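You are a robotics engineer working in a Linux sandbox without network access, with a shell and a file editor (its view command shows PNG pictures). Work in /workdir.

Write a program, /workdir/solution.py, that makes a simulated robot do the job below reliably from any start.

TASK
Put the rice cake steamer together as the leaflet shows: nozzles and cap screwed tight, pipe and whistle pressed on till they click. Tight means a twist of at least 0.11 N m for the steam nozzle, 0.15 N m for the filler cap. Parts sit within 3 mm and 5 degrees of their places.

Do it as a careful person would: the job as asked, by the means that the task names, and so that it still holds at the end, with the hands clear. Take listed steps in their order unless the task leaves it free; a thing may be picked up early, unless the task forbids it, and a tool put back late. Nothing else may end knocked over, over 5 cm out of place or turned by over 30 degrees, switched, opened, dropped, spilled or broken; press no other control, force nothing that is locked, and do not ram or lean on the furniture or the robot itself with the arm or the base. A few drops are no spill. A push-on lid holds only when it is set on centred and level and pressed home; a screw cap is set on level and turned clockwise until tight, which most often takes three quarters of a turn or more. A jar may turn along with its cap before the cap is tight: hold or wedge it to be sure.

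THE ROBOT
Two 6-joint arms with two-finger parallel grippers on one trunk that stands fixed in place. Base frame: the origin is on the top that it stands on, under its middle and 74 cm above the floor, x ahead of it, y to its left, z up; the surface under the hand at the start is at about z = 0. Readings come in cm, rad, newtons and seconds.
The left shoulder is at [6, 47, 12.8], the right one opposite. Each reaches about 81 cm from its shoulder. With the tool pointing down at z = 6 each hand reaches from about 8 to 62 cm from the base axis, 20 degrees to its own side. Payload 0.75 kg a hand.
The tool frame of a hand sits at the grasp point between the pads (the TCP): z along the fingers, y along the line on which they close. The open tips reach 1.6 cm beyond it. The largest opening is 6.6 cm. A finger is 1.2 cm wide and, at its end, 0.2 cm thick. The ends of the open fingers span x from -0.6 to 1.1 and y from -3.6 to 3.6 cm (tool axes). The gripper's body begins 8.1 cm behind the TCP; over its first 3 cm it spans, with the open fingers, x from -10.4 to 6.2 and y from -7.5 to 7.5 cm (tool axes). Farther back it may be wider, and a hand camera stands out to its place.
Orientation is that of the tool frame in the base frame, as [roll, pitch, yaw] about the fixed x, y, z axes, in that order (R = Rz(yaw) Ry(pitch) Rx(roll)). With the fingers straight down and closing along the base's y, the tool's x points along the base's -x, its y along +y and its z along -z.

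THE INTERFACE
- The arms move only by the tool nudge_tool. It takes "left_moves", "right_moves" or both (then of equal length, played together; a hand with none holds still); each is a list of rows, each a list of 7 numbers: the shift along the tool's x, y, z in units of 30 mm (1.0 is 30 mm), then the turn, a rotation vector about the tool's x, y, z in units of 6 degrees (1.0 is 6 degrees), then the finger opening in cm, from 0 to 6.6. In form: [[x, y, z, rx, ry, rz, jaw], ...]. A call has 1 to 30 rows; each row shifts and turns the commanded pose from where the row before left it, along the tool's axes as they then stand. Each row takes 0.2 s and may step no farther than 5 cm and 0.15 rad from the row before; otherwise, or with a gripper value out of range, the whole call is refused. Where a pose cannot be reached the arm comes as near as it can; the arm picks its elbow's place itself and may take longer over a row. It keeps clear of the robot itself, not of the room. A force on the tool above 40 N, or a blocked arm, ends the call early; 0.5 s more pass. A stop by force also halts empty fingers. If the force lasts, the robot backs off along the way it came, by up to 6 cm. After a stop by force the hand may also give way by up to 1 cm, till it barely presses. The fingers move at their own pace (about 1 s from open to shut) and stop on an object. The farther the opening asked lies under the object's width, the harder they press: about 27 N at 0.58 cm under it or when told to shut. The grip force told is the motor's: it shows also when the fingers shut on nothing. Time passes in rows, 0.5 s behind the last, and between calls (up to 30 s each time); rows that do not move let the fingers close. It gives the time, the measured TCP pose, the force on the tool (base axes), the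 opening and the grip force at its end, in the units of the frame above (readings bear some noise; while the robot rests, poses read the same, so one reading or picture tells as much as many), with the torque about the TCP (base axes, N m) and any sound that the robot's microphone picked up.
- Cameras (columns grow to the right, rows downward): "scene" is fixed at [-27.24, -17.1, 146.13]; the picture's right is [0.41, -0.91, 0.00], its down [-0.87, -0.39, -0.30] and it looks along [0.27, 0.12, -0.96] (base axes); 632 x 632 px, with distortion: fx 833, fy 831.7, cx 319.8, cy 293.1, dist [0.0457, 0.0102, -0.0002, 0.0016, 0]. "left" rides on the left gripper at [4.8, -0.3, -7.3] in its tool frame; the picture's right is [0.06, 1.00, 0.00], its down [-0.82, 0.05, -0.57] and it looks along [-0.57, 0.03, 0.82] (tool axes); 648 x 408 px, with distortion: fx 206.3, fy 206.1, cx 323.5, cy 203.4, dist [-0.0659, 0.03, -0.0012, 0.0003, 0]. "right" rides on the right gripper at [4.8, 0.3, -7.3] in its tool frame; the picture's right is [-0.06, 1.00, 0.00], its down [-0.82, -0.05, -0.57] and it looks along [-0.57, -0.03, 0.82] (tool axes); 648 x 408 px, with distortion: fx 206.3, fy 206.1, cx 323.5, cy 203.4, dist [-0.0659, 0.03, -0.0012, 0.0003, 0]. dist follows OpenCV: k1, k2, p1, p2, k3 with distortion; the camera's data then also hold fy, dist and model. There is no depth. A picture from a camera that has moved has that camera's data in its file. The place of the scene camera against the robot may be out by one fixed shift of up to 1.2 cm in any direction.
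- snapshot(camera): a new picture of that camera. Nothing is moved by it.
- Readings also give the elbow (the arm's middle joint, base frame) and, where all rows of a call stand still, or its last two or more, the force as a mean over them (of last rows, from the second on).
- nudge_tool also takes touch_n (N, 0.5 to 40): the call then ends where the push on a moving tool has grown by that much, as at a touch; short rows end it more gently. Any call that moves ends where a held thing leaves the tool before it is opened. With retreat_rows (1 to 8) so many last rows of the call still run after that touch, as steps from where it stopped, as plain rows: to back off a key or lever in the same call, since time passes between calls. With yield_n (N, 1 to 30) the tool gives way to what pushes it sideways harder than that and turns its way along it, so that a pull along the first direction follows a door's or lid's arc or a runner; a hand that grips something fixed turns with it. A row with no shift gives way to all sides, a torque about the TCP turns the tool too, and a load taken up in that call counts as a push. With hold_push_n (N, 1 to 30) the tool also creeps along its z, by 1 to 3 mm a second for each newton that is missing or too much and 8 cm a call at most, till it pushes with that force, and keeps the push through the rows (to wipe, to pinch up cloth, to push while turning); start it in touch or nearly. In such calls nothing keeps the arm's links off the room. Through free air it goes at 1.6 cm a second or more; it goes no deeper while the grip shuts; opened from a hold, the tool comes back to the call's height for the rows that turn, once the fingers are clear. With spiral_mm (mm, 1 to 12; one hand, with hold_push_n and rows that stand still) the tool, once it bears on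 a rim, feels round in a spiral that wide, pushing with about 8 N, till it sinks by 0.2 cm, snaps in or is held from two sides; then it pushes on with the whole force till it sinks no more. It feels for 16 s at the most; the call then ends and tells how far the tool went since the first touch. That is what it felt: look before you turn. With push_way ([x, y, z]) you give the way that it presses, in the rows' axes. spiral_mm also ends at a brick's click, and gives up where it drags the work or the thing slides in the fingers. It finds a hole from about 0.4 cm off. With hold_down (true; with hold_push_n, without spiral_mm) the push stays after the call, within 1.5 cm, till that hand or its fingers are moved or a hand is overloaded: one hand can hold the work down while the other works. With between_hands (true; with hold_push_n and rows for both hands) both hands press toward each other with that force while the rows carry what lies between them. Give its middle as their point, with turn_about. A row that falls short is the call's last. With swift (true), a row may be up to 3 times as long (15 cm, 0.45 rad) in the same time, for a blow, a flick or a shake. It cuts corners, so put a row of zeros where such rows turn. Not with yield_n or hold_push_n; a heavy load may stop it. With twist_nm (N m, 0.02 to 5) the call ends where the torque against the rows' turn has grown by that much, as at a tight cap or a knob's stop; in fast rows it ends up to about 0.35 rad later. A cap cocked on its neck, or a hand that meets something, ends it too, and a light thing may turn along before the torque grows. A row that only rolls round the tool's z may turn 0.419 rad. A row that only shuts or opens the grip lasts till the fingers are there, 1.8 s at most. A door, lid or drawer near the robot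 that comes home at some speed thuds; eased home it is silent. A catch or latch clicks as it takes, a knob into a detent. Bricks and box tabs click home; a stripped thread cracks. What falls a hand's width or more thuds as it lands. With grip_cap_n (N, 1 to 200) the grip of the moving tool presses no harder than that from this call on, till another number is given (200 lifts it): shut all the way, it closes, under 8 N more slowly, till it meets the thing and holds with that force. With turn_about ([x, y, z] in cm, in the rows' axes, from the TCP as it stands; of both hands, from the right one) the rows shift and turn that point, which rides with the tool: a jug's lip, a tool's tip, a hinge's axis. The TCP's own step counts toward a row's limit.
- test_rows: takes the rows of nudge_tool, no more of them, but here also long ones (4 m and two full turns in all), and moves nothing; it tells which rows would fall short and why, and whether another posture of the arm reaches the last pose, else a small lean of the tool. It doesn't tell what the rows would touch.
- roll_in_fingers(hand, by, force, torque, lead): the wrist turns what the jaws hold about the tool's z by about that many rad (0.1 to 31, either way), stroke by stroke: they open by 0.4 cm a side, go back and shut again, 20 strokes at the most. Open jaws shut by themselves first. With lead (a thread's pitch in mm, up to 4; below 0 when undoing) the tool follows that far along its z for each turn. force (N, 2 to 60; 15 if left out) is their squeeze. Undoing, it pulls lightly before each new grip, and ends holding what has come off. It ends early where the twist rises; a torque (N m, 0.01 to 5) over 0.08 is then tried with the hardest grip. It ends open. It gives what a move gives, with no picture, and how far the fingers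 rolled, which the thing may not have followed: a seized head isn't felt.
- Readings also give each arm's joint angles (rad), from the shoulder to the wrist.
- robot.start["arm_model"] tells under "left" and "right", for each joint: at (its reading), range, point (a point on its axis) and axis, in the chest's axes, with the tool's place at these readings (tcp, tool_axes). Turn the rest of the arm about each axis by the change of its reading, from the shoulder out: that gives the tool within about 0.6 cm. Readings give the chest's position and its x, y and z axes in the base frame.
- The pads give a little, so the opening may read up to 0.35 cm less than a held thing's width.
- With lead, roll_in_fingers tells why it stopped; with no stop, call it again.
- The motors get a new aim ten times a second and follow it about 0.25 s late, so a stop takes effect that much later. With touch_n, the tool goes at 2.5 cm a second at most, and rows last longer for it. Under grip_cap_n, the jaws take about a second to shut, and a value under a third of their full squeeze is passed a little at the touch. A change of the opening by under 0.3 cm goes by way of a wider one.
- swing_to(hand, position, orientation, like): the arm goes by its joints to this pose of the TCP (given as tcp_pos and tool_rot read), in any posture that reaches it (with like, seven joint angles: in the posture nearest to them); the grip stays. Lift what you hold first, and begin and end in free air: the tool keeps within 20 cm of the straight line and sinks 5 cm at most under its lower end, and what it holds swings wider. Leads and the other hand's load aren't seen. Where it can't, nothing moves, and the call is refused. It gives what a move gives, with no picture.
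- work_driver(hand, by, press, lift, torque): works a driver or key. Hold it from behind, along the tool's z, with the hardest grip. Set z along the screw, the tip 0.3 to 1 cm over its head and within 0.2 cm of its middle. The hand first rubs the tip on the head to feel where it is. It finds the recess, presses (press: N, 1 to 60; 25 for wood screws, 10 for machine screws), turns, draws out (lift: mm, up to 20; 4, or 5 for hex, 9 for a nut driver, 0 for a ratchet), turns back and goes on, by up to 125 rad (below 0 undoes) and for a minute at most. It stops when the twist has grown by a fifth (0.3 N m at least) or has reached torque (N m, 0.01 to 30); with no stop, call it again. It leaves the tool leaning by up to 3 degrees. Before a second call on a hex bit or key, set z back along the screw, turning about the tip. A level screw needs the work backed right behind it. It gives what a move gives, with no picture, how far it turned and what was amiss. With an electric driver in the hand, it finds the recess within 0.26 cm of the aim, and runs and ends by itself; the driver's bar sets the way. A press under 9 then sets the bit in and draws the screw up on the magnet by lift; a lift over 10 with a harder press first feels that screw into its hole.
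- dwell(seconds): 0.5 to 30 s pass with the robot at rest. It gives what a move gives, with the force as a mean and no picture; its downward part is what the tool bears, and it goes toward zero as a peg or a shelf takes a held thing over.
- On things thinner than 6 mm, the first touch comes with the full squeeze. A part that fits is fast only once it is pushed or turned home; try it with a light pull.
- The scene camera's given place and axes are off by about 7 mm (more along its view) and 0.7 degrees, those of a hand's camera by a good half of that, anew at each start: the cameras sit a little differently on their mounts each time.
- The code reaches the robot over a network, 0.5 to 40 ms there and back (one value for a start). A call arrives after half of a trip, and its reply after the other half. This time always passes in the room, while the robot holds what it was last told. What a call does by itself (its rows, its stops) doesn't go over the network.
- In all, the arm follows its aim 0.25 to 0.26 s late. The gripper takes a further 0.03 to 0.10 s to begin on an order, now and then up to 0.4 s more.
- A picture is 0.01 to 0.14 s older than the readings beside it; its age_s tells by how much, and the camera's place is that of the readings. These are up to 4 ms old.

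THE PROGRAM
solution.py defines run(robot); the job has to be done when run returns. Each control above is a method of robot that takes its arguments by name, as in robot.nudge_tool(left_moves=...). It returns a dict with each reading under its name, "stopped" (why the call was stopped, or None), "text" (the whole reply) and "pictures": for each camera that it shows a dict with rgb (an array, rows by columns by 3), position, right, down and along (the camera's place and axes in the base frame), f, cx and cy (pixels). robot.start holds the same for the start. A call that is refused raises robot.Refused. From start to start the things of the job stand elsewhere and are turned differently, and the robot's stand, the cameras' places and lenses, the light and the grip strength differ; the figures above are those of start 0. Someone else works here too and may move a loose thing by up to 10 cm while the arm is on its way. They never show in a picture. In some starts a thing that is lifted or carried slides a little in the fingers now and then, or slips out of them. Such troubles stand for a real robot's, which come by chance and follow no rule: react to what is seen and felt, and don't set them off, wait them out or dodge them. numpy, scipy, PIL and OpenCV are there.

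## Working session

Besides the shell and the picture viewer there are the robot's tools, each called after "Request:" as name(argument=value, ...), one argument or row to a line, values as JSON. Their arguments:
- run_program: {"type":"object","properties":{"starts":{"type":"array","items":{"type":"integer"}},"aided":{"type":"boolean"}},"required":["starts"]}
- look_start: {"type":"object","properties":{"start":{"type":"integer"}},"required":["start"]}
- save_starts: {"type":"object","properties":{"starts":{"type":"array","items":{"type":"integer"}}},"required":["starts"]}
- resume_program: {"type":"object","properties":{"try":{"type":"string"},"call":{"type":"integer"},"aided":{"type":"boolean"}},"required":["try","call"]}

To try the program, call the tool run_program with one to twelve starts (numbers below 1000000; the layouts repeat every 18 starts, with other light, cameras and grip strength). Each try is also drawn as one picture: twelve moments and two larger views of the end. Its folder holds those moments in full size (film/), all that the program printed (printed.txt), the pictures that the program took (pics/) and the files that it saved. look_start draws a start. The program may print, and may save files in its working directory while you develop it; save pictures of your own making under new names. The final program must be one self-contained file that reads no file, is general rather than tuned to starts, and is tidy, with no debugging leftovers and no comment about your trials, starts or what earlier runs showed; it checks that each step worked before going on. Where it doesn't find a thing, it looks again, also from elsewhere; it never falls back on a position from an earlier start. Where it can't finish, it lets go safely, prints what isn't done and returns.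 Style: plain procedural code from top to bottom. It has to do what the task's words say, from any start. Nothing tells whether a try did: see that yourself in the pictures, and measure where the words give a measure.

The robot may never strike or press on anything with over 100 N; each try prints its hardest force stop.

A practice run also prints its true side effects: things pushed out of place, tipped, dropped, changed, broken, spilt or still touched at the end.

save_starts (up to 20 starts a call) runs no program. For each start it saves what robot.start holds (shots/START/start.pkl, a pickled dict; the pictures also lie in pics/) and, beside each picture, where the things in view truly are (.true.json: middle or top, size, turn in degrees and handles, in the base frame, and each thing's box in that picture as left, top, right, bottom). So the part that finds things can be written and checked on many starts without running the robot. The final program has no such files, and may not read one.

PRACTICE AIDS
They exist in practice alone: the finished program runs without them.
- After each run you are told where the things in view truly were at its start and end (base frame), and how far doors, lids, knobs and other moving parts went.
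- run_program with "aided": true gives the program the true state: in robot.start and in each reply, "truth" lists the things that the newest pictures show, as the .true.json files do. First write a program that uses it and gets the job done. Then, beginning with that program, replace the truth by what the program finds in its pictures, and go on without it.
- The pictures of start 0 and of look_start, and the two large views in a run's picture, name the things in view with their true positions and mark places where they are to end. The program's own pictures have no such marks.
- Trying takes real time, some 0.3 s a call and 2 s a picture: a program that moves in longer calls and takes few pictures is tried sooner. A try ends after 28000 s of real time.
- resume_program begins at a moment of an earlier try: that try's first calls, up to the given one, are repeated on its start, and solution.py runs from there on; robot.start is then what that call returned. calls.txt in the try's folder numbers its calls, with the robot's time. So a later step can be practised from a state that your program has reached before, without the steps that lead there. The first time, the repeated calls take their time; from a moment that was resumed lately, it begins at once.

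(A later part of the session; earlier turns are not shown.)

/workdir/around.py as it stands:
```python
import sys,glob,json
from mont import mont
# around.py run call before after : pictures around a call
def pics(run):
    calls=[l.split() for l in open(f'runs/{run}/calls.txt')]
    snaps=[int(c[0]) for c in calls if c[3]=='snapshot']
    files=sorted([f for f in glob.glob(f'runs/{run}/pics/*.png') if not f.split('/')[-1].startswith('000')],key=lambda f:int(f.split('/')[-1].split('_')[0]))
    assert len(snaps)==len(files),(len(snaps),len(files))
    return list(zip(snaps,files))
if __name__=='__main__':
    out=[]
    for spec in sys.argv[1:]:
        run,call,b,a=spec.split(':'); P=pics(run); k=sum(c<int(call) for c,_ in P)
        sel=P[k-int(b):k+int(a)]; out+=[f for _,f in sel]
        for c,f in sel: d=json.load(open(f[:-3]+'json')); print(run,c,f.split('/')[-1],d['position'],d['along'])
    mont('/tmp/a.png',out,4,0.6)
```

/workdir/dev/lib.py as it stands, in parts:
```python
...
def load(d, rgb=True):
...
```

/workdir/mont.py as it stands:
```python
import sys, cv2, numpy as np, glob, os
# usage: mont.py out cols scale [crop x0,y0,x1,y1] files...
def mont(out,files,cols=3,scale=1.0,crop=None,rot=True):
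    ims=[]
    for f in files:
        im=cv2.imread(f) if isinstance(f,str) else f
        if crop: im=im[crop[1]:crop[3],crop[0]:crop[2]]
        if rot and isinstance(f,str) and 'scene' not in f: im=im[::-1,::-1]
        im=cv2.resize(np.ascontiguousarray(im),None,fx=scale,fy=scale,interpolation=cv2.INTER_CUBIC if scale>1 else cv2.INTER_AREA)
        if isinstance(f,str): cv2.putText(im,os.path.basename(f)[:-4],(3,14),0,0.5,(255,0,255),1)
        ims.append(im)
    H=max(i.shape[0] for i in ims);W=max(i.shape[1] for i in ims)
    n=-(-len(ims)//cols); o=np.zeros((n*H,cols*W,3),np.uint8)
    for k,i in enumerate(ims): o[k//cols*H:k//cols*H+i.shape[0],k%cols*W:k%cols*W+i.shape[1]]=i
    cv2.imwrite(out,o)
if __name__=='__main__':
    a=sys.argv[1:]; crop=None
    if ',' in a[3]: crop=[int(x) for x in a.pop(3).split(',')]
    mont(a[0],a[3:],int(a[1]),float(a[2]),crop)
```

Request:
run_program(
  starts=[101,102,103,104,105,106,107,108,109,110,111,112],
)

```text
start 101: the program ran to its end; ended at 1500 s after 846 calls; force stops 0; side effects: none; picture: runs/049_start101/film.png
truly, at the start (base frame, cm): boiler middle [16.3, -1.3, 5.1], turned -94.0 degrees; bamboo mould middle [28.2, 30.6, 4.3], turned 82.0 degrees; mould lid middle [27.0, 22.6, 2.4], turned 82.0 degrees; bamboo mould middle [20.8, 31.6, 4.3], turned 82.0 degrees; mould lid middle [19.7, 23.7, 2.4], turned 82.0 degrees; bamboo mould middle [13.5, 32.6, 4.3], turned 82.0 degrees; mould lid middle [12.4, 24.7, 2.4], turned 82.0 degrees; bamboo mould middle [6.2, 33.7, 4.3], turned 82.0 degrees; mould lid middle [5.1, 25.8, 2.4], turned 82.0 degrees; sealing ring middle [6.3, -34.1, 1.9], turned 91.0 degrees; steam nozzle middle [28.3, -25.7, 2.1], turned 91.0 degrees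; steam nozzle middle [20.9, -25.8, 2.1], turned 91.0 degrees; steam nozzle middle [13.5, -26.0, 2.1], turned 91.0 degrees; steam nozzle middle [6.1, -26.1, 2.1], turned 91.0 degrees; filler cap middle [13.7, -34.0, 1.8], turned 91.0 degrees; whistle pipe middle [28.4, -33.7, 4.1], turned 91.0 degrees
truly, at the end (base frame, cm): boiler middle [16.3, -1.3, 5.1], turned -94.0 degrees; bamboo mould middle [12.2, -10.9, 13.1], turned 26.0 degrees; mould lid middle [12.2, -10.8, 17.4], turned 46.0 degrees; bamboo mould middle [12.6, -4.3, 13.1], turned 47.0 degrees; mould lid middle [12.6, -4.3, 17.4], turned 107.0 degrees; bamboo mould middle [13.2, 2.3, 13.1], turned 61.0 degrees; mould lid middle [13.1, 2.3, 17.4], turned 94.0 degrees; bamboo mould middle [13.8, 8.9, 13.1], turned 105.0 degrees; mould lid middle [13.8, 8.9, 17.4], turned 112.0 degrees; sealing ring middle [20.8, 5.0, 8.7], turned -175.0 degrees; steam nozzle middle [13.7, 8.9, 9.7], turned 178.0 degrees; steam nozzle middle [13.2, 2.3, 9.7], turned 79.0 degrees; steam nozzle middle [12.7, -4.3, 9.7], turned 67.0 degrees; steam nozzle middle [12.2, -10.9, 9.7], turned 29.0 degrees; filler cap middle [20.8, 5.0, 9.9], turned -35.0 degrees; whistle pipe middle [19.9, -8.1, 11.7], turned 3.0 degrees
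Trouble: the nozzle is not where it was
Trouble: the left hand was stopped on its way (stopped in row 6 (left hand): the held thing left the tool; the commanded pose is now the measured one)

start 102: the program ran to its end; ended at 1457 s after 918 calls; force stops 0; side effects: none; picture: runs/049_start102/film.png
truly, at the start (base frame, cm): boiler middle [17.5, -3.3, 5.1], turned -91.0 degrees; bamboo mould middle [24.3, 31.2, 4.3], turned 86.0 degrees; mould lid middle [23.7, 23.2, 2.4], turned 86.0 degrees; bamboo mould middle [16.9, 31.7, 4.3], turned 86.0 degrees; mould lid middle [16.4, 23.7, 2.4], turned 86.0 degrees; bamboo mould middle [9.5, 32.2, 4.3], turned 86.0 degrees; mould lid middle [9.0, 24.2, 2.4], turned 86.0 degrees; bamboo mould middle [2.1, 32.6, 4.3], turned 86.0 degrees; mould lid middle [1.6, 24.7, 2.4], turned 86.0 degrees; sealing ring middle [4.1, -34.1, 1.9], turned 92.0 degrees; steam nozzle middle [26.0, -25.5, 2.1], turned 92.0 degrees; steam nozzle middle [18.6, -25.7, 2.1], turned 92.0 degrees; steam nozzle middle [11.3, -25.9, 2.1], turned 92.0 degrees; steam nozzle middle [3.9, -26.1, 2.1], turned 92.0 degrees; filler cap middle [11.5, -33.9, 1.8], turned 92.0 degrees; whistle pipe middle [26.3, -33.5, 4.1], turned 92.0 degrees
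truly, at the end (base frame, cm): boiler middle [17.6, -3.6, 5.1], turned -91.0 degrees; bamboo mould middle [14.1, -13.4, 13.1], turned 123.0 degrees; mould lid middle [14.2, -13.4, 17.4], turned 62.0 degrees; bamboo mould middle [14.3, -6.8, 13.1], turned -6.0 degrees; mould lid middle [14.4, -6.8, 17.4], turned 69.0 degrees; bamboo mould middle [14.3, -0.2, 13.1], turned 104.0 degrees; mould lid middle [14.4, -0.2, 17.4], turned 123.0 degrees; bamboo mould middle [14.4, 6.3, 13.1], turned 163.0 degrees; mould lid middle [14.5, 6.3, 17.4], turned 153.0 degrees; sealing ring middle [21.7, 2.9, 8.7], turned 155.0 degrees; steam nozzle middle [14.4, 6.4, 9.7], turned 124.0 degrees; steam nozzle middle [14.3, -0.2, 9.7], turned 69.0 degrees; steam nozzle middle [14.2, -6.8, 9.7], turned 50.0 degrees; steam nozzle middle [14.1, -13.4, 9.7], turned 44.0 degrees; filler cap middle [21.7, 3.0, 9.9], turned -67.0 degrees; whistle pipe middle [21.5, -10.2, 11.7], turned 12.0 degrees
Trouble: the cap is not where it was

start 103: the program ran to its end; ended at 1478 s after 802 calls; force stops 0; side effects: none; picture: runs/049_start103/film.png
truly, at the start (base frame, cm): boiler middle [16.2, 3.9, 5.1], turned -95.0 degrees; bamboo mould middle [27.3, 35.9, 4.3], turned 92.0 degrees; mould lid middle [27.6, 27.9, 2.4], turned 92.0 degrees; bamboo mould middle [19.9, 35.6, 4.3], turned 92.0 degrees; mould lid middle [20.2, 27.6, 2.4], turned 92.0 degrees; bamboo mould middle [12.5, 35.3, 4.3], turned 92.0 degrees; mould lid middle [12.8, 27.4, 2.4], turned 92.0 degrees; bamboo mould middle [5.7, 33.8, 4.3], turned 78.0 degrees; mould lid middle [5.4, 27.1, 2.4], turned 92.0 degrees; sealing ring middle [5.1, -28.5, 1.9], turned 86.0 degrees; steam nozzle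 middle [27.8, -22.0, 2.1], turned 86.0 degrees; steam nozzle middle [20.4, -21.5, 2.1], turned 86.0 degrees; steam nozzle middle [13.0, -21.0, 2.1], turned 86.0 degrees; steam nozzle middle [5.6, -20.5, 2.1], turned 86.0 degrees; filler cap middle [12.5, -29.0, 1.8], turned 86.0 degrees; whistle pipe middle [27.2, -30.0, 4.1], turned 86.0 degrees
truly, at the end (base frame, cm): boiler middle [16.4, 3.9, 5.1], turned -95.0 degrees; bamboo mould middle [12.1, -5.7, 13.1], turned 39.0 degrees; mould lid middle [12.1, -5.7, 17.4], turned 86.0 degrees; bamboo mould middle [12.7, 0.9, 13.1], turned 57.0 degrees; mould lid middle [12.6, 0.9, 17.4], turned 73.0 degrees; bamboo mould middle [13.3, 7.6, 13.1], turned 117.0 degrees; mould lid middle [13.3, 7.6, 17.4], turned 80.0 degrees; bamboo mould middle [13.8, 14.0, 13.1], turned 98.0 degrees; mould lid middle [13.9, 14.0, 17.4], turned 116.0 degrees; sealing ring middle [21.0, 10.1, 8.7], turned -146.0 degrees; steam nozzle middle [13.9, 14.0, 9.7], turned 164.0 degrees; steam nozzle middle [13.3, 7.5, 9.7], turned 84.0 degrees; steam nozzle middle [12.7, 0.9, 9.7], turned 30.0 degrees; steam nozzle middle [12.1, -5.7, 9.7], turned 39.0 degrees; filler cap middle [21.0, 10.1, 9.9], turned 155.0 degrees; whistle pipe middle [19.8, -3.1, 11.7], turned 68.0 degrees

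start 104: the program ran to its end; ended at 1531 s after 815 calls; force stops 0; side effects: none; picture: runs/049_start104/film.png
truly, at the start (base frame, cm): boiler middle [14.0, 2.2, 5.1], turned -89.0 degrees; bamboo mould middle [24.0, 34.7, 4.3], turned 94.0 degrees; mould lid middle [24.5, 26.7, 2.4], turned 94.0 degrees; bamboo mould middle [16.6, 34.2, 4.3], turned 94.0 degrees; mould lid middle [17.1, 26.2, 2.4], turned 94.0 degrees; bamboo mould middle [9.2, 33.7, 4.3], turned 94.0 degrees; mould lid middle [9.8, 25.7, 2.4], turned 94.0 degrees; bamboo mould middle [1.8, 33.2, 4.3], turned 94.0 degrees; mould lid middle [2.4, 25.2, 2.4], turned 94.0 degrees; sealing ring middle [6.2, -28.0, 1.9], turned 90.0 degrees; steam nozzle middle [28.4, -20.0, 2.1], turned 90.0 degrees; steam nozzle middle [21.0, -20.0, 2.1], turned 90.0 degrees; steam nozzle middle [13.6, -20.0, 2.1], turned 90.0 degrees; steam nozzle middle [6.2, -20.0, 2.1], turned 90.0 degrees; filler cap middle [13.6, -28.0, 1.8], turned 90.0 degrees; whistle pipe middle [28.4, -28.0, 4.1], turned 90.0 degrees
truly, at the end (base frame, cm): boiler middle [13.9, 2.1, 5.1], turned -89.0 degrees; bamboo mould middle [10.7, -7.9, 13.1], turned 68.0 degrees; mould lid middle [10.7, -7.8, 17.4], turned 40.0 degrees; bamboo mould middle [10.6, -1.3, 13.1], turned 94.0 degrees; mould lid middle [10.5, -1.3, 17.4], turned 10.0 degrees; bamboo mould middle [10.6, 5.4, 13.1], turned 142.0 degrees; mould lid middle [10.5, 5.5, 17.4], turned 88.0 degrees; bamboo mould middle [10.4, 11.9, 13.1], turned 135.0 degrees; mould lid middle [10.4, 11.8, 17.4], turned 130.0 degrees; sealing ring middle [17.8, 8.7, 8.7], turned 34.0 degrees; steam nozzle middle [10.4, 12.0, 9.7], turned -162.0 degrees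; steam nozzle middle [10.5, 5.4, 9.7], turned 93.0 degrees; steam nozzle middle [10.6, -1.2, 9.7], turned 34.0 degrees; steam nozzle middle [10.6, -7.8, 9.7], turned 38.0 degrees; filler cap middle [17.9, 8.7, 9.9], turned 72.0 degrees; whistle pipe middle [18.0, -4.5, 11.7], turned 9.0 degrees
Trouble: the nozzle is not where it was

start 105: the program ran to its end; ended at 1526 s after 839 calls; force stops 0; side effects: none; picture: runs/049_start105/film.png
truly, at the start (base frame, cm): boiler middle [16.1, 3.4, 5.1], turned -100.0 degrees; bamboo mould middle [27.2, 36.0, 4.3], turned 91.0 degrees; mould lid middle [27.3, 28.0, 2.4], turned 91.0 degrees; bamboo mould middle [19.8, 35.9, 4.3], turned 91.0 degrees; mould lid middle [19.9, 27.9, 2.4], turned 91.0 degrees; bamboo mould middle [12.4, 35.8, 4.3], turned 91.0 degrees; mould lid middle [12.5, 27.8, 2.4], turned 91.0 degrees; bamboo mould middle [6.2, 32.8, 4.3], turned 69.0 degrees; mould lid middle [5.1, 27.6, 2.4], turned 91.0 degrees; sealing ring middle [4.4, -28.4, 1.9], turned 87.0 degrees; steam nozzle middle [26.9, -21.5, 2.1], turned 87.0 degrees; steam nozzle middle [19.5, -21.1, 2.1], turned 87.0 degrees; steam nozzle middle [12.1, -20.8, 2.1], turned 87.0 degrees; steam nozzle middle [4.7, -20.4, 2.1], turned 87.0 degrees; filler cap middle [11.8, -28.8, 1.8], turned 87.0 degrees; whistle pipe middle [26.5, -29.5, 4.1], turned 87.0 degrees
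truly, at the end (base frame, cm): boiler middle [15.8, 3.8, 5.1], turned -100.0 degrees; bamboo mould middle [10.7, -5.4, 13.1], turned 12.0 degrees; mould lid middle [10.6, -5.3, 17.4], turned 31.0 degrees; bamboo mould middle [11.9, 1.1, 13.1], turned 170.0 degrees; mould lid middle [11.8, 1.1, 17.4], turned 73.0 degrees; bamboo mould middle [12.9, 7.6, 13.1], turned 111.0 degrees; mould lid middle [12.8, 7.6, 17.4], turned 79.0 degrees; bamboo mould middle [14.0, 14.1, 13.1], turned 113.0 degrees; mould lid middle [13.9, 14.0, 17.4], turned 115.0 degrees; sealing ring middle [20.8, 9.7, 8.7], turned -51.0 degrees; steam nozzle middle [14.1, 14.1, 9.7], turned 158.0 degrees; steam nozzle middle [13.0, 7.6, 9.7], turned 84.0 degrees; steam nozzle middle [11.9, 1.1, 9.7], turned 93.0 degrees; steam nozzle middle [10.8, -5.4, 9.7], turned 74.0 degrees; filler cap middle [20.8, 9.7, 9.9], turned 9.0 degrees; whistle pipe middle [18.6, -3.4, 11.7], turned 101.0 degrees
Trouble: the nozzle is not where it was

start 106: the program ran to its end; ended at 1504 s after 845 calls; force stops 0; side effects: none; picture: runs/049_start106/film.png
truly, at the start (base frame, cm): boiler middle [15.5, -2.0, 5.1], turned -88.0 degrees; bamboo mould middle [24.1, 30.4, 4.3], turned 83.0 degrees; mould lid middle [23.2, 22.5, 2.4], turned 83.0 degrees; bamboo mould middle [16.8, 31.3, 4.3], turned 83.0 degrees; mould lid middle [15.8, 23.3, 2.4], turned 83.0 degrees; bamboo mould middle [9.4, 32.1, 4.3], turned 83.0 degrees; bamboo mould middle [2.1, 33.0, 4.3], turned 83.0 degrees; mould lid middle [1.1, 25.0, 2.4], turned 83.0 degrees; sealing ring middle [3.3, -34.2, 1.9], turned 88.0 degrees; steam nozzle middle [25.7, -26.8, 2.1], turned 88.0 degrees; steam nozzle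 middle [18.3, -26.6, 2.1], turned 88.0 degrees; steam nozzle middle [10.9, -26.4, 2.1], turned 88.0 degrees; steam nozzle middle [3.6, -26.2, 2.1], turned 88.0 degrees; filler cap middle [10.7, -34.4, 1.8], turned 88.0 degrees; whistle pipe middle [25.5, -34.8, 4.1], turned 88.0 degrees; whistle middle [18.1, -34.6, 2.2], turned 88.0 degrees
truly, at the end (base frame, cm): boiler middle [15.5, -2.1, 5.1], turned -88.0 degrees; bamboo mould middle [12.5, -12.1, 13.1], turned 12.0 degrees; mould lid middle [12.4, -12.1, 17.4], turned 67.0 degrees; bamboo mould middle [12.2, -5.6, 13.1], turned 35.0 degrees; mould lid middle [12.2, -5.5, 17.4], turned 65.0 degrees; bamboo mould middle [12.0, 1.1, 13.1], turned 77.0 degrees; mould lid middle [12.0, 1.2, 17.4], turned 108.0 degrees; bamboo mould middle [11.8, 7.7, 13.1], turned 127.0 degrees; mould lid middle [11.8, 7.8, 17.4], turned 120.0 degrees; sealing ring middle [19.3, 4.5, 8.7], turned -87.0 degrees; steam nozzle middle [11.8, 7.6, 9.7], turned 125.0 degrees; steam nozzle middle [12.0, 1.0, 9.7], turned 76.0 degrees; steam nozzle middle [12.2, -5.5, 9.7], turned 46.0 degrees; steam nozzle middle [12.4, -12.1, 9.7], turned 36.0 degrees; filler cap middle [19.3, 4.6, 9.9], turned -129.0 degrees; whistle pipe middle [19.7, -8.6, 11.7], turned 118.0 degrees
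Trouble: the right hand was stopped on its way (stopped in row 5 (right hand): the held thing left the tool; the commanded pose is now the measured one)

start 107: the program ran to its end; ended at 1626 s after 975 calls; force stops 0; side effects: none; picture: runs/049_start107/film.png
truly, at the start (base frame, cm): boiler middle [18.2, 2.3, 5.1], turned -91.0 degrees; bamboo mould middle [26.4, 34.7, 4.3], turned 89.0 degrees; mould lid middle [26.4, 26.7, 2.4], turned 89.0 degrees; bamboo mould middle [19.0, 34.8, 4.3], turned 89.0 degrees; mould lid middle [19.0, 26.8, 2.4], turned 89.0 degrees; bamboo mould middle [11.6, 34.9, 4.3], turned 89.0 degrees; mould lid middle [11.6, 26.9, 2.4], turned 89.0 degrees; bamboo mould middle [4.7, 33.8, 4.3], turned 79.0 degrees; mould lid middle [4.2, 26.9, 2.4], turned 89.0 degrees; sealing ring middle [4.3, -30.6, 1.9], turned 96.0 degrees; steam nozzle middle [25.6, -20.4, 2.1], turned 96.0 degrees; steam nozzle middle [18.2, -21.1, 2.1], turned 96.0 degrees; steam nozzle middle [10.9, -21.9, 2.1], turned 96.0 degrees; steam nozzle middle [3.5, -22.7, 2.1], turned 96.0 degrees; filler cap middle [11.7, -29.9, 1.8], turned 96.0 degrees; whistle pipe middle [26.4, -28.3, 4.1], turned 96.0 degrees
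truly, at the end (base frame, cm): boiler middle [18.0, 2.8, 5.1], turned -91.0 degrees; bamboo mould middle [14.4, -7.0, 13.1], turned 42.0 degrees; mould lid middle [14.3, -7.0, 17.4], turned 47.0 degrees; bamboo mould middle [14.6, -0.5, 13.1], turned 80.0 degrees; mould lid middle [14.5, -0.4, 17.4], turned 113.0 degrees; bamboo mould middle [14.6, 6.1, 13.1], turned 100.0 degrees; mould lid middle [14.5, 6.2, 17.4], turned 96.0 degrees; bamboo mould middle [14.8, 12.9, 13.1], turned 109.0 degrees; mould lid middle [14.8, 12.8, 17.4], turned 121.0 degrees; sealing ring middle [22.2, 9.3, 8.7], turned -153.0 degrees; steam nozzle middle [14.8, 12.8, 9.7], turned 153.0 degrees; steam nozzle middle [14.7, 6.2, 9.7], turned 125.0 degrees; steam nozzle middle [14.6, -0.4, 9.7], turned 65.0 degrees; steam nozzle middle [14.4, -7.0, 9.7], turned 52.0 degrees; filler cap middle [22.2, 9.3, 9.9], turned 178.0 degrees; whistle pipe middle [21.9, -3.9, 11.7], turned 114.0 degrees
Trouble: the nozzle is not where it was

start 108: the program ran to its end; ended at 1388 s after 718 calls; force stops 0; side effects: none; picture: runs/049_start108/film.png
truly, at the start (base frame, cm): boiler middle [18.2, -1.2, 5.1], turned -88.0 degrees; bamboo mould middle [25.2, 30.8, 4.3], turned 83.0 degrees; mould lid middle [24.2, 22.9, 2.4], turned 83.0 degrees; bamboo mould middle [17.9, 31.7, 4.3], turned 83.0 degrees; mould lid middle [16.9, 23.8, 2.4], turned 83.0 degrees; bamboo mould middle [10.5, 32.6, 4.3], turned 83.0 degrees; mould lid middle [9.5, 24.7, 2.4], turned 83.0 degrees; bamboo mould middle [3.2, 33.5, 4.3], turned 83.0 degrees; mould lid middle [2.2, 25.6, 2.4], turned 83.0 degrees; sealing ring middle [4.8, -33.0, 1.9], turned 86.0 degrees; steam nozzle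 middle [27.5, -26.6, 2.1], turned 86.0 degrees; steam nozzle middle [20.2, -26.1, 2.1], turned 86.0 degrees; steam nozzle middle [12.8, -25.6, 2.1], turned 86.0 degrees; steam nozzle middle [5.4, -25.0, 2.1], turned 86.0 degrees; filler cap middle [12.2, -33.5, 1.8], turned 86.0 degrees; whistle pipe middle [27.0, -34.6, 4.1], turned 86.0 degrees
truly, at the end (base frame, cm): boiler middle [18.3, -1.2, 5.1], turned -88.0 degrees; bamboo mould middle [15.3, -11.2, 13.1], turned 4.0 degrees; mould lid middle [15.4, -11.1, 17.4], turned 48.0 degrees; bamboo mould middle [15.0, -4.6, 13.1], turned 29.0 degrees; mould lid middle [15.0, -4.5, 17.4], turned 78.0 degrees; bamboo mould middle [14.8, 2.0, 13.1], turned 77.0 degrees; mould lid middle [14.9, 2.1, 17.4], turned 143.0 degrees; bamboo mould middle [14.6, 8.6, 13.1], turned 119.0 degrees; mould lid middle [14.6, 8.7, 17.4], turned 161.0 degrees; sealing ring middle [22.1, 5.5, 8.7], turned -84.0 degrees; steam nozzle middle [14.5, 8.5, 9.7], turned 127.0 degrees; steam nozzle middle [14.8, 2.0, 9.7], turned 80.0 degrees; steam nozzle middle [15.0, -4.6, 9.7], turned 50.0 degrees; steam nozzle middle [15.3, -11.2, 9.7], turned 38.0 degrees; filler cap middle [22.1, 5.5, 9.9], turned -132.0 degrees; whistle pipe middle [22.5, -7.7, 11.7], turned 6.0 degrees

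start 109: the program ran to its end; ended at 1470 s after 809 calls; force stops 0; side effects: none; picture: runs/049_start109/film.png
truly, at the start (base frame, cm): boiler middle [18.5, 2.5, 5.1], turned -94.0 degrees; bamboo mould middle [26.9, 36.5, 4.3], turned 93.0 degrees; mould lid middle [27.3, 28.5, 2.4], turned 93.0 degrees; bamboo mould middle [19.5, 36.1, 4.3], turned 93.0 degrees; mould lid middle [19.9, 28.1, 2.4], turned 93.0 degrees; bamboo mould middle [12.1, 35.6, 4.3], turned 93.0 degrees; mould lid middle [12.6, 27.7, 2.4], turned 93.0 degrees; bamboo mould middle [5.6, 33.2, 4.3], turned 76.0 degrees; mould lid middle [5.2, 27.2, 2.4], turned 93.0 degrees; sealing ring middle [6.0, -29.6, 1.9], turned 94.0 degrees; steam nozzle middle [27.6, -20.1, 2.1], turned 94.0 degrees; steam nozzle middle [20.2, -20.6, 2.1], turned 94.0 degrees; steam nozzle middle [12.8, -21.1, 2.1], turned 94.0 degrees; steam nozzle middle [5.4, -21.6, 2.1], turned 94.0 degrees; filler cap middle [13.4, -29.1, 1.8], turned 94.0 degrees; whistle pipe middle [28.1, -28.1, 4.1], turned 94.0 degrees
truly, at the end (base frame, cm): boiler middle [18.2, 2.8, 5.1], turned -94.0 degrees; bamboo mould middle [14.1, -6.9, 13.1], turned 45.0 degrees; mould lid middle [14.0, -6.9, 17.4], turned 51.0 degrees; bamboo mould middle [14.5, -0.3, 13.1], turned 77.0 degrees; mould lid middle [14.4, -0.3, 17.4], turned 118.0 degrees; bamboo mould middle [14.9, 6.2, 13.1], turned 94.0 degrees; mould lid middle [14.8, 6.3, 17.4], turned 100.0 degrees; bamboo mould middle [15.3, 12.9, 13.1], turned 99.0 degrees; mould lid middle [15.2, 12.9, 17.4], turned 154.0 degrees; sealing ring middle [22.6, 9.2, 8.7], turned -152.0 degrees; steam nozzle middle [15.4, 12.9, 9.7], turned 154.0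 degrees; steam nozzle middle [15.0, 6.3, 9.7], turned 109.0 degrees; steam nozzle middle [14.6, -0.3, 9.7], turned 46.0 degrees; steam nozzle middle [14.1, -6.9, 9.7], turned 31.0 degrees; filler cap middle [22.6, 9.1, 9.9], turned 160.0 degrees; whistle pipe middle [21.7, -4.1, 11.7], turned 82.0 degrees
Trouble: the mould is not where it was

start 110: the program ran to its end; ended at 1463 s after 810 calls; force stops 0; side effects: none; picture: runs/049_start110/film.png
truly, at the start (base frame, cm): boiler middle [17.7, 2.1, 5.1], turned -90.0 degrees; bamboo mould middle [27.6, 33.4, 4.3], turned 85.0 degrees; mould lid middle [26.9, 25.4, 2.4], turned 85.0 degrees; bamboo mould middle [20.3, 34.1, 4.3], turned 85.0 degrees; mould lid middle [19.5, 26.1, 2.4], turned 85.0 degrees; bamboo mould middle [12.9, 34.8, 4.3], turned 85.0 degrees; mould lid middle [12.2, 26.8, 2.4], turned 85.0 degrees; bamboo mould middle [6.8, 33.2, 4.3], turned 78.0 degrees; mould lid middle [4.8, 27.5, 2.4], turned 85.0 degrees; sealing ring middle [3.7, -28.5, 1.9], turned 90.0 degrees; steam nozzle middle [25.9, -20.5, 2.1], turned 90.0 degrees; steam nozzle middle [18.5, -20.5, 2.1], turned 90.0 degrees; steam nozzle middle [11.1, -20.5, 2.1], turned 90.0 degrees; steam nozzle middle [3.7, -20.5, 2.1], turned 90.0 degrees; filler cap middle [11.1, -28.5, 1.8], turned 90.0 degrees; whistle pipe middle [25.9, -28.5, 4.1], turned 90.0 degrees
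truly, at the end (base frame, cm): boiler middle [17.9, 1.6, 5.1], turned -91.0 degrees; bamboo mould middle [14.4, -8.2, 13.1], turned 22.0 degrees; mould lid middle [14.5, -8.2, 17.4], turned 49.0 degrees; bamboo mould middle [14.4, -1.6, 13.1], turned 85.0 degrees; mould lid middle [14.4, -1.6, 17.4], turned 115.0 degrees; bamboo mould middle [14.6, 4.9, 13.1], turned -169.0 degrees; mould lid middle [14.7, 4.8, 17.4], turned 102.0 degrees; bamboo mould middle [14.7, 11.6, 13.1], turned 101.0 degrees; mould lid middle [14.7, 11.7, 17.4], turned 120.0 degrees; sealing ring middle [22.0, 8.2, 8.7], turned -60.0 degrees; steam nozzle middle [14.6, 11.6, 9.7], turned 121.0 degrees; steam nozzle middle [14.5, 5.0, 9.7], turned 98.0 degrees; steam nozzle middle [14.4, -1.6, 9.7], turned 50.0 degrees; steam nozzle middle [14.4, -8.2, 9.7], turned 30.0 degrees; filler cap middle [22.0, 8.2, 9.9], turned -10.0 degrees; whistle pipe middle [21.8, -5.0, 11.7], turned 113.0 degrees

start 111: the program ran to its end; ended at 1483 s after 797 calls; force stops 0; side effects: none; picture: runs/049_start111/film.png
truly, at the start (base frame, cm): boiler middle [16.7, 2.5, 5.1], turned -84.0 degrees; bamboo mould middle [26.2, 34.8, 4.3], turned 89.0 degrees; mould lid middle [26.1, 26.8, 2.4], turned 89.0 degrees; bamboo mould middle [18.8, 34.9, 4.3], turned 89.0 degrees; mould lid middle [18.7, 26.9, 2.4], turned 89.0 degrees; bamboo mould middle [11.4, 35.0, 4.3], turned 89.0 degrees; mould lid middle [11.3, 27.0, 2.4], turned 89.0 degrees; bamboo mould middle [4.8, 33.0, 4.3], turned 73.0 degrees; mould lid middle [3.9, 27.2, 2.4], turned 89.0 degrees; sealing ring middle [3.7, -28.5, 1.9], turned 90.0 degrees; steam nozzle middle [25.9, -20.5, 2.1], turned 90.0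 degrees; steam nozzle middle [18.5, -20.5, 2.1], turned 90.0 degrees; steam nozzle middle [11.1, -20.5, 2.1], turned 90.0 degrees; steam nozzle middle [3.7, -20.5, 2.1], turned 90.0 degrees; filler cap middle [11.1, -28.5, 1.8], turned 90.0 degrees; whistle pipe middle [25.9, -28.5, 4.1], turned 90.0 degrees
truly, at the end (base frame, cm): boiler middle [16.5, 2.6, 5.1], turned -84.0 degrees; bamboo mould middle [14.1, -7.6, 13.1], turned 48.0 degrees; mould lid middle [14.1, -7.6, 17.4], turned 55.0 degrees; bamboo mould middle [13.4, -1.1, 13.1], turned 72.0 degrees; mould lid middle [13.4, -1.1, 17.4], turned 119.0 degrees; bamboo mould middle [12.7, 5.4, 13.1], turned 120.0 degrees; mould lid middle [12.7, 5.4, 17.4], turned 107.0 degrees; bamboo mould middle [12.1, 12.1, 13.1], turned -143.0 degrees; mould lid middle [12.1, 12.1, 17.4], turned 125.0 degrees; sealing ring middle [19.8, 9.5, 8.7], turned -60.0 degrees; steam nozzle middle [12.1, 12.1, 9.7], turned 160.0 degrees; steam nozzle middle [12.8, 5.5, 9.7], turned 90.0 degrees; steam nozzle middle [13.5, -1.1, 9.7], turned 40.0 degrees; steam nozzle middle [14.2, -7.6, 9.7], turned 47.0 degrees; filler cap middle [19.8, 9.6, 9.9], turned -16.0 degrees; whistle pipe middle [21.2, -3.5, 11.7], turned 79.0 degrees
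Trouble: the lid did not go home

start 112: the program ran to its end; ended at 1554 s after 874 calls; force stops 0; side effects: none; picture: runs/049_start112/film.png
truly, at the start (base frame, cm): boiler middle [15.0, 3.3, 5.1], turned -85.0 degrees; bamboo mould middle [28.7, 35.9, 4.3], turned 91.0 degrees; mould lid middle [28.8, 27.9, 2.4], turned 91.0 degrees; bamboo mould middle [21.3, 35.9, 4.3], turned 91.0 degrees; mould lid middle [21.4, 27.9, 2.4], turned 91.0 degrees; bamboo mould middle [13.9, 35.8, 4.3], turned 91.0 degrees; mould lid middle [14.0, 27.8, 2.4], turned 91.0 degrees; bamboo mould middle [8.3, 33.6, 4.3], turned 87.0 degrees; mould lid middle [6.6, 27.7, 2.4], turned 91.0 degrees; sealing ring middle [6.6, -30.6, 1.9], turned 98.0 degrees; steam nozzle middle [27.5, -19.6, 2.1], turned 98.0 degrees; steam nozzle middle [20.2, -20.6, 2.1], turned 98.0 degrees; steam nozzle middle [12.8, -21.7, 2.1], turned 98.0 degrees; steam nozzle middle [5.5, -22.7, 2.1], turned 98.0 degrees; filler cap middle [14.0, -29.6, 1.8], turned 98.0 degrees; whistle pipe middle [28.6, -27.5, 4.1], turned 98.0 degrees
truly, at the end (base frame, cm): boiler middle [15.0, 3.3, 5.1], turned -85.0 degrees; bamboo mould middle [12.5, -6.9, 13.1], turned 57.0 degrees; mould lid middle [12.5, -6.8, 17.4], turned 49.0 degrees; bamboo mould middle [11.9, -0.4, 13.1], turned 175.0 degrees; mould lid middle [11.9, -0.3, 17.4], turned 114.0 degrees; bamboo mould middle [11.4, 6.3, 13.1], turned -169.0 degrees; mould lid middle [11.3, 6.4, 17.4], turned 91.0 degrees; bamboo mould middle [10.6, 12.8, 13.1], turned -142.0 degrees; mould lid middle [10.6, 12.8, 17.4], turned 114.0 degrees; sealing ring middle [18.3, 10.3, 8.7], turned -144.0 degrees; steam nozzle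 middle [10.7, 12.8, 9.7], turned 163.0 degrees; steam nozzle middle [11.3, 6.3, 9.7], turned 129.0 degrees; steam nozzle middle [11.9, -0.3, 9.7], turned 74.0 degrees; steam nozzle middle [12.5, -6.9, 9.7], turned 57.0 degrees; filler cap middle [18.3, 10.2, 9.9], turned 175.0 degrees; whistle pipe middle [19.6, -2.9, 11.7], turned 17.0 degrees
```

```bash
cd /workdir && md5sum solution.py sol_B.py; cat > ends.py <<'E'
import sys,glob,cv2,numpy as np
from mont import mont
from around import pics
ims=[]
for d in sorted(glob.glob('runs/%s_start*'%sys.argv[1]),key=lambda d:int(d.split('start')[1])):
    P=pics(d[5:])
    im=np.ascontiguousarray(cv2.imread(P[-2][1])[::-1,::-1][130:408,170:480])
    c=cv2.resize(im,None,fx=1.35,fy=1.35,interpolation=cv2.INTER_CUBIC)
    cv2.putText(c,d.split('_')[1],(3,16),0,0.6,(255,0,255),2); ims.append(c)
mont('/tmp/ends.png',ims,4,1.0)
E
python3 ends.py 049; python3 - <<'E'
from around import pics
from mont import mont
import json
P=pics('049_start111')
for c,f in P[-33:]: print(c,f.split('/')[-1][:-9],json.load(open(f[:-3]+'json'))['position'],end=' | ')
mont('/tmp/a.png',[f for _,f in P[-33:-1]],8,0.7,crop=(170,20,480,330))
E
```

```text
aff0351a128bbb1ff9a5ca1222e0d25c  solution.py
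aff0351a128bbb1ff9a5ca1222e0d25c  sol_B.py
683 738 [20.03, 31.87, 15.6] | 685 740 [20.1, 32.15, 11.89] | 690 745 [20.01, 32.11, 12.01] | 693 748 [12.42, 0.86, 31.49] | 697 752 [12.37, 0.59, 25.44] | 699 754 [12.41, 0.49, 24.44] | 704 759 [15.83, 3.11, 26.16] | 710 765 [12.34, 1.33, 23.53] | 712 767 [12.26, 1.24, 22.26] | 715 770 [12.19, 1.31, 26.29] | 718 773 [14.59, 32.14, 16.63] | 722 777 [14.5, 32.28, 13.06] | 726 781 [14.47, 32.35, 13.16] | 729 785 [9.99, 1.05, 29.69] | 734 790 [7.33, 1.87, 26.57] | 736 792 [7.39, 1.73, 25.2] | 739 795 [7.41, 1.74, 29.24] | 742 798 [9.61, 31.51, 18.1] | 745 801 [9.5, 31.44, 14.47] | 751 807 [9.43, 31.38, 14.46] | 754 810 [13.25, 8.24, 30.53] | 758 814 [9.94, 9.27, 28.12] | 760 816 [9.95, 9.36, 26.7] | 763 819 [10.02, 9.46, 30.3] | 766 822 [3.47, 32.03, 18.01] | 768 824 [3.47, 31.95, 14.46] | 775 831 [3.34, 31.98, 14.4] | 778 834 [12.32, 14.37, 30.33] | 784 840 [9.27, 15.93, 27.97] | 786 843 [9.32, 15.98, 26.57] | 789 846 [9.32, 16.1, 30.35] | 792 849 [16.19, 8.9, 33.6] | 795 852 [11.43, 4.99, 32.72] | 
```

View /tmp/ends.png

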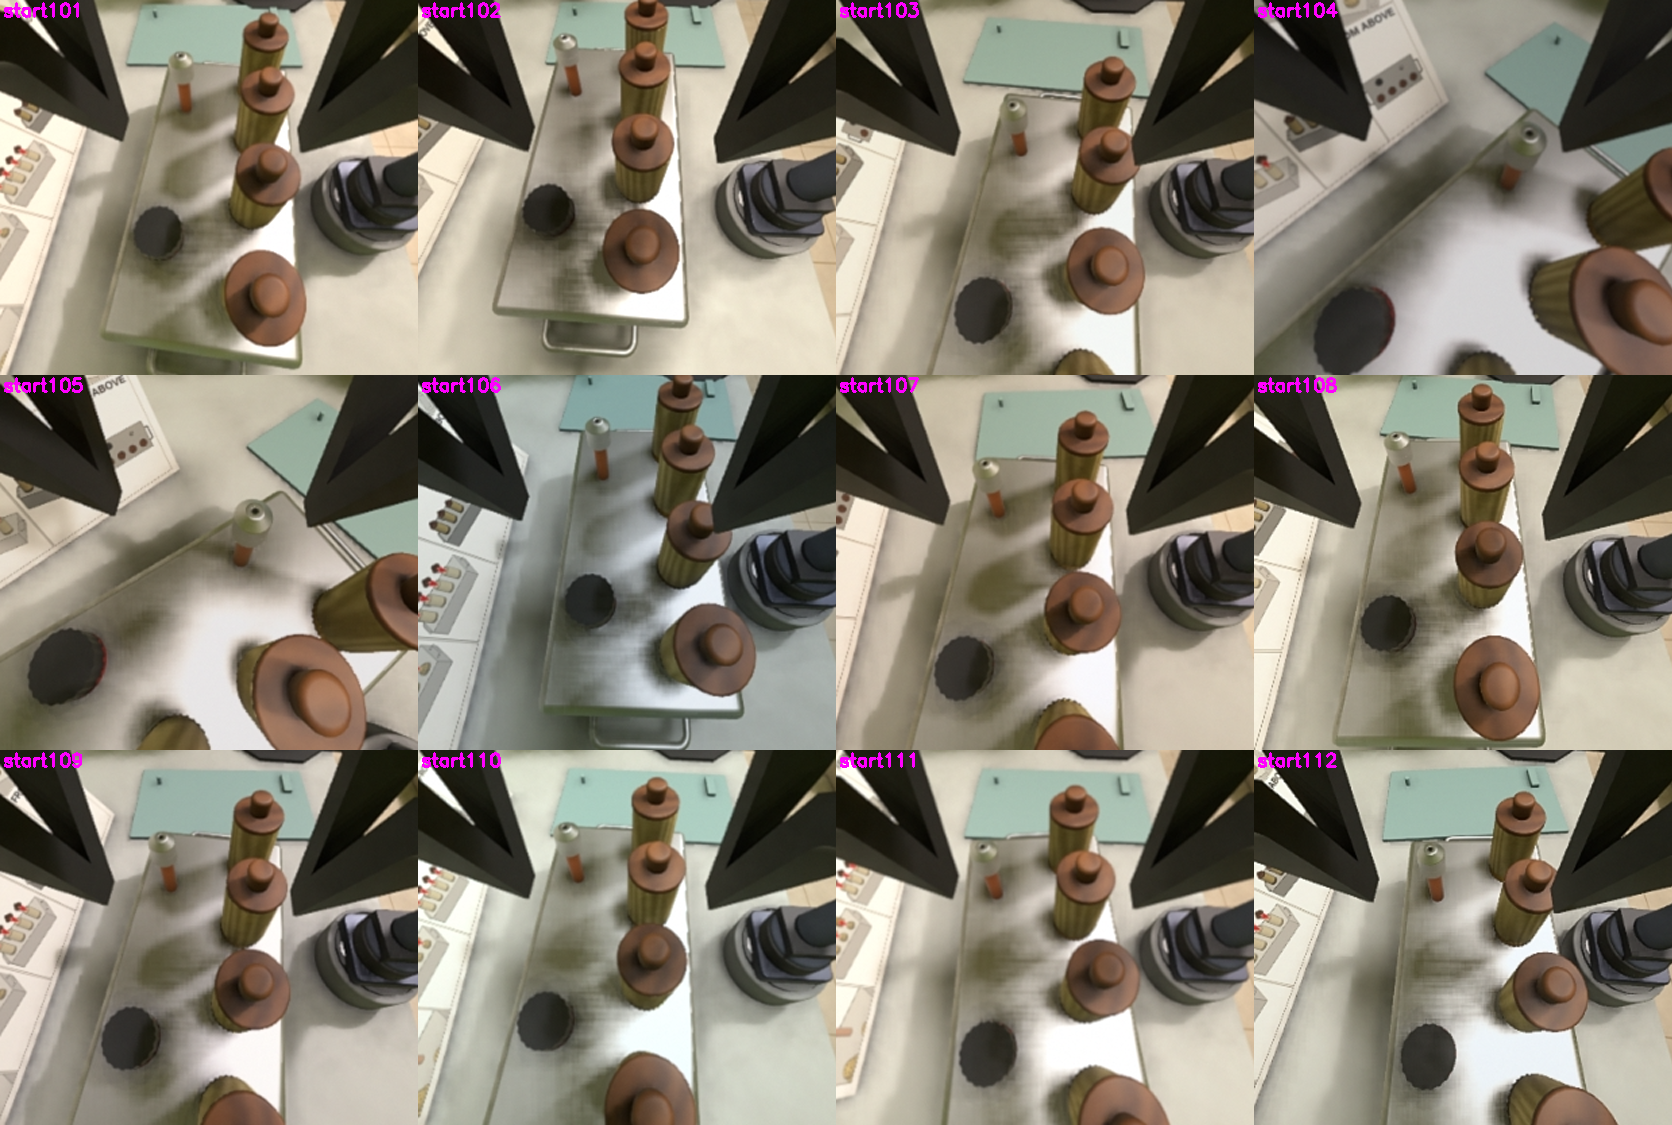

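View /tmp/a.png

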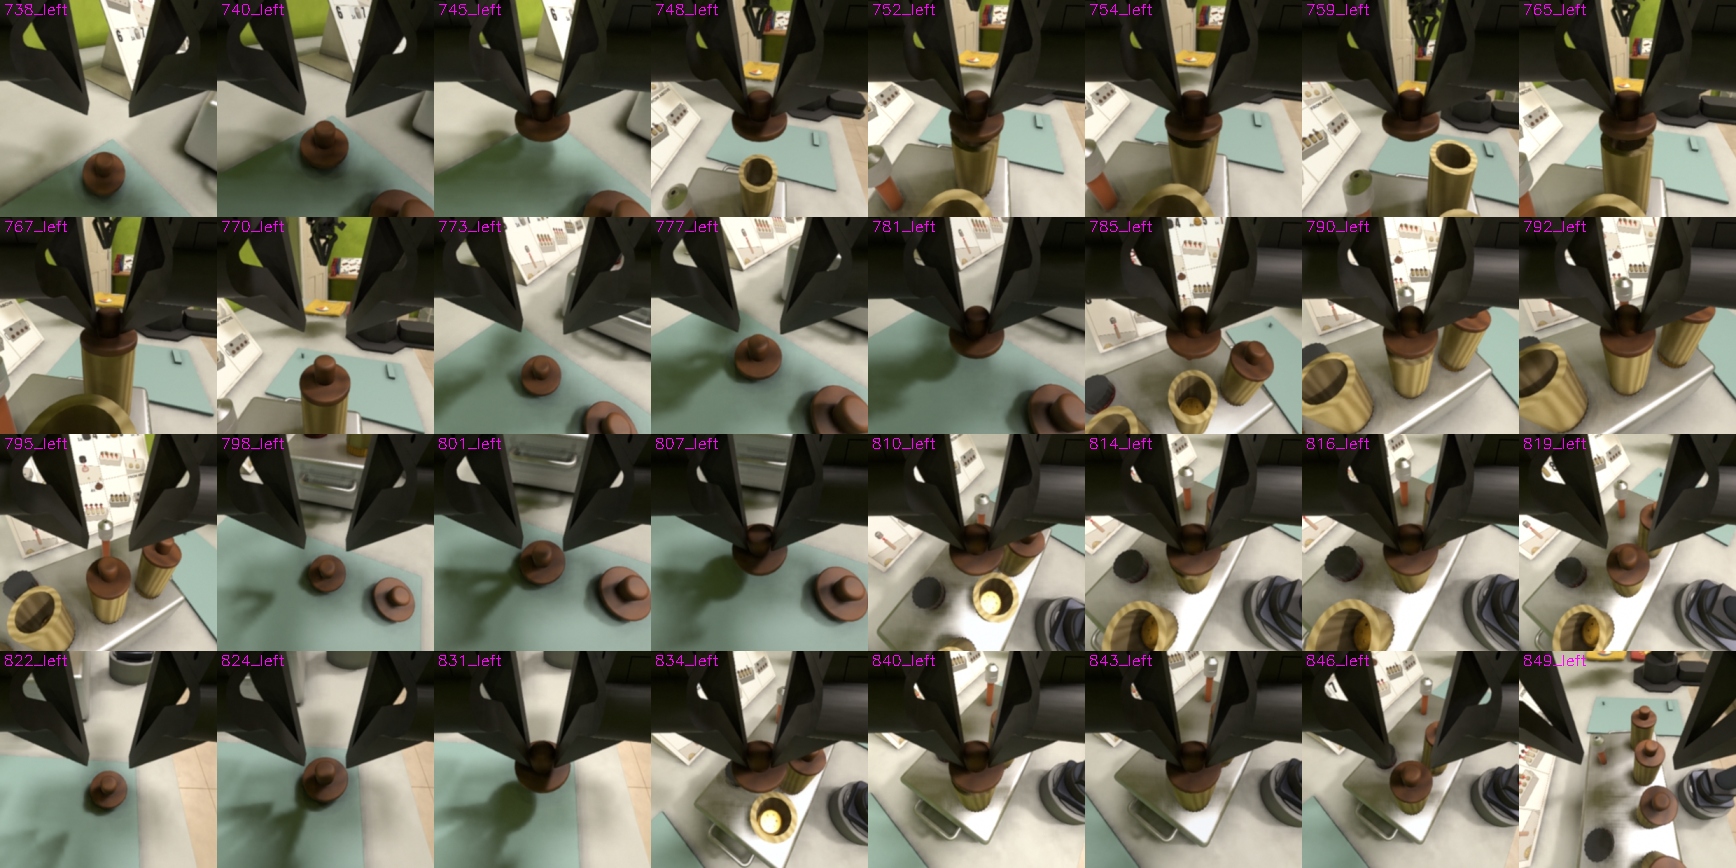

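Request:
save_starts(
  starts=[89,111,91,92,93,94,97,98,100,104,107,110,112,82,86,77],
)

```text
shots/89: start.pkl, pics/000_scene.true.json, pics/000_right.true.json, pics/000_left.true.json
shots/111: start.pkl, pics/000_scene.true.json, pics/000_right.true.json, pics/000_left.true.json
shots/91: start.pkl, pics/000_scene.true.json, pics/000_right.true.json, pics/000_left.true.json
shots/92: start.pkl, pics/000_scene.true.json, pics/000_right.true.json, pics/000_left.true.json
shots/93: start.pkl, pics/000_scene.true.json, pics/000_right.true.json, pics/000_left.true.json
shots/94: start.pkl, pics/000_scene.true.json, pics/000_right.true.json, pics/000_left.true.json
shots/97: start.pkl, pics/000_scene.true.json, pics/000_right.true.json, pics/000_left.true.json
shots/98: start.pkl, pics/000_scene.true.json, pics/000_right.true.json, pics/000_left.true.json
shots/100: start.pkl, pics/000_scene.true.json, pics/000_right.true.json, pics/000_left.true.json
shots/104: start.pkl, pics/000_scene.true.json, pics/000_right.true.json, pics/000_left.true.json
shots/107: start.pkl, pics/000_scene.true.json, pics/000_right.true.json, pics/000_left.true.json
shots/110: start.pkl, pics/000_scene.true.json, pics/000_right.true.json, pics/000_left.true.json
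shots/112: start.pkl, pics/000_scene.true.json, pics/000_right.true.json, pics/000_left.true.json
shots/82: start.pkl, pics/000_scene.true.json, pics/000_right.true.json, pics/000_left.true.json
shots/86: start.pkl, pics/000_scene.true.json, pics/000_right.true.json, pics/000_left.true.json
shots/77: start.pkl, pics/000_scene.true.json, pics/000_right.true.json, pics/000_left.true.json
```

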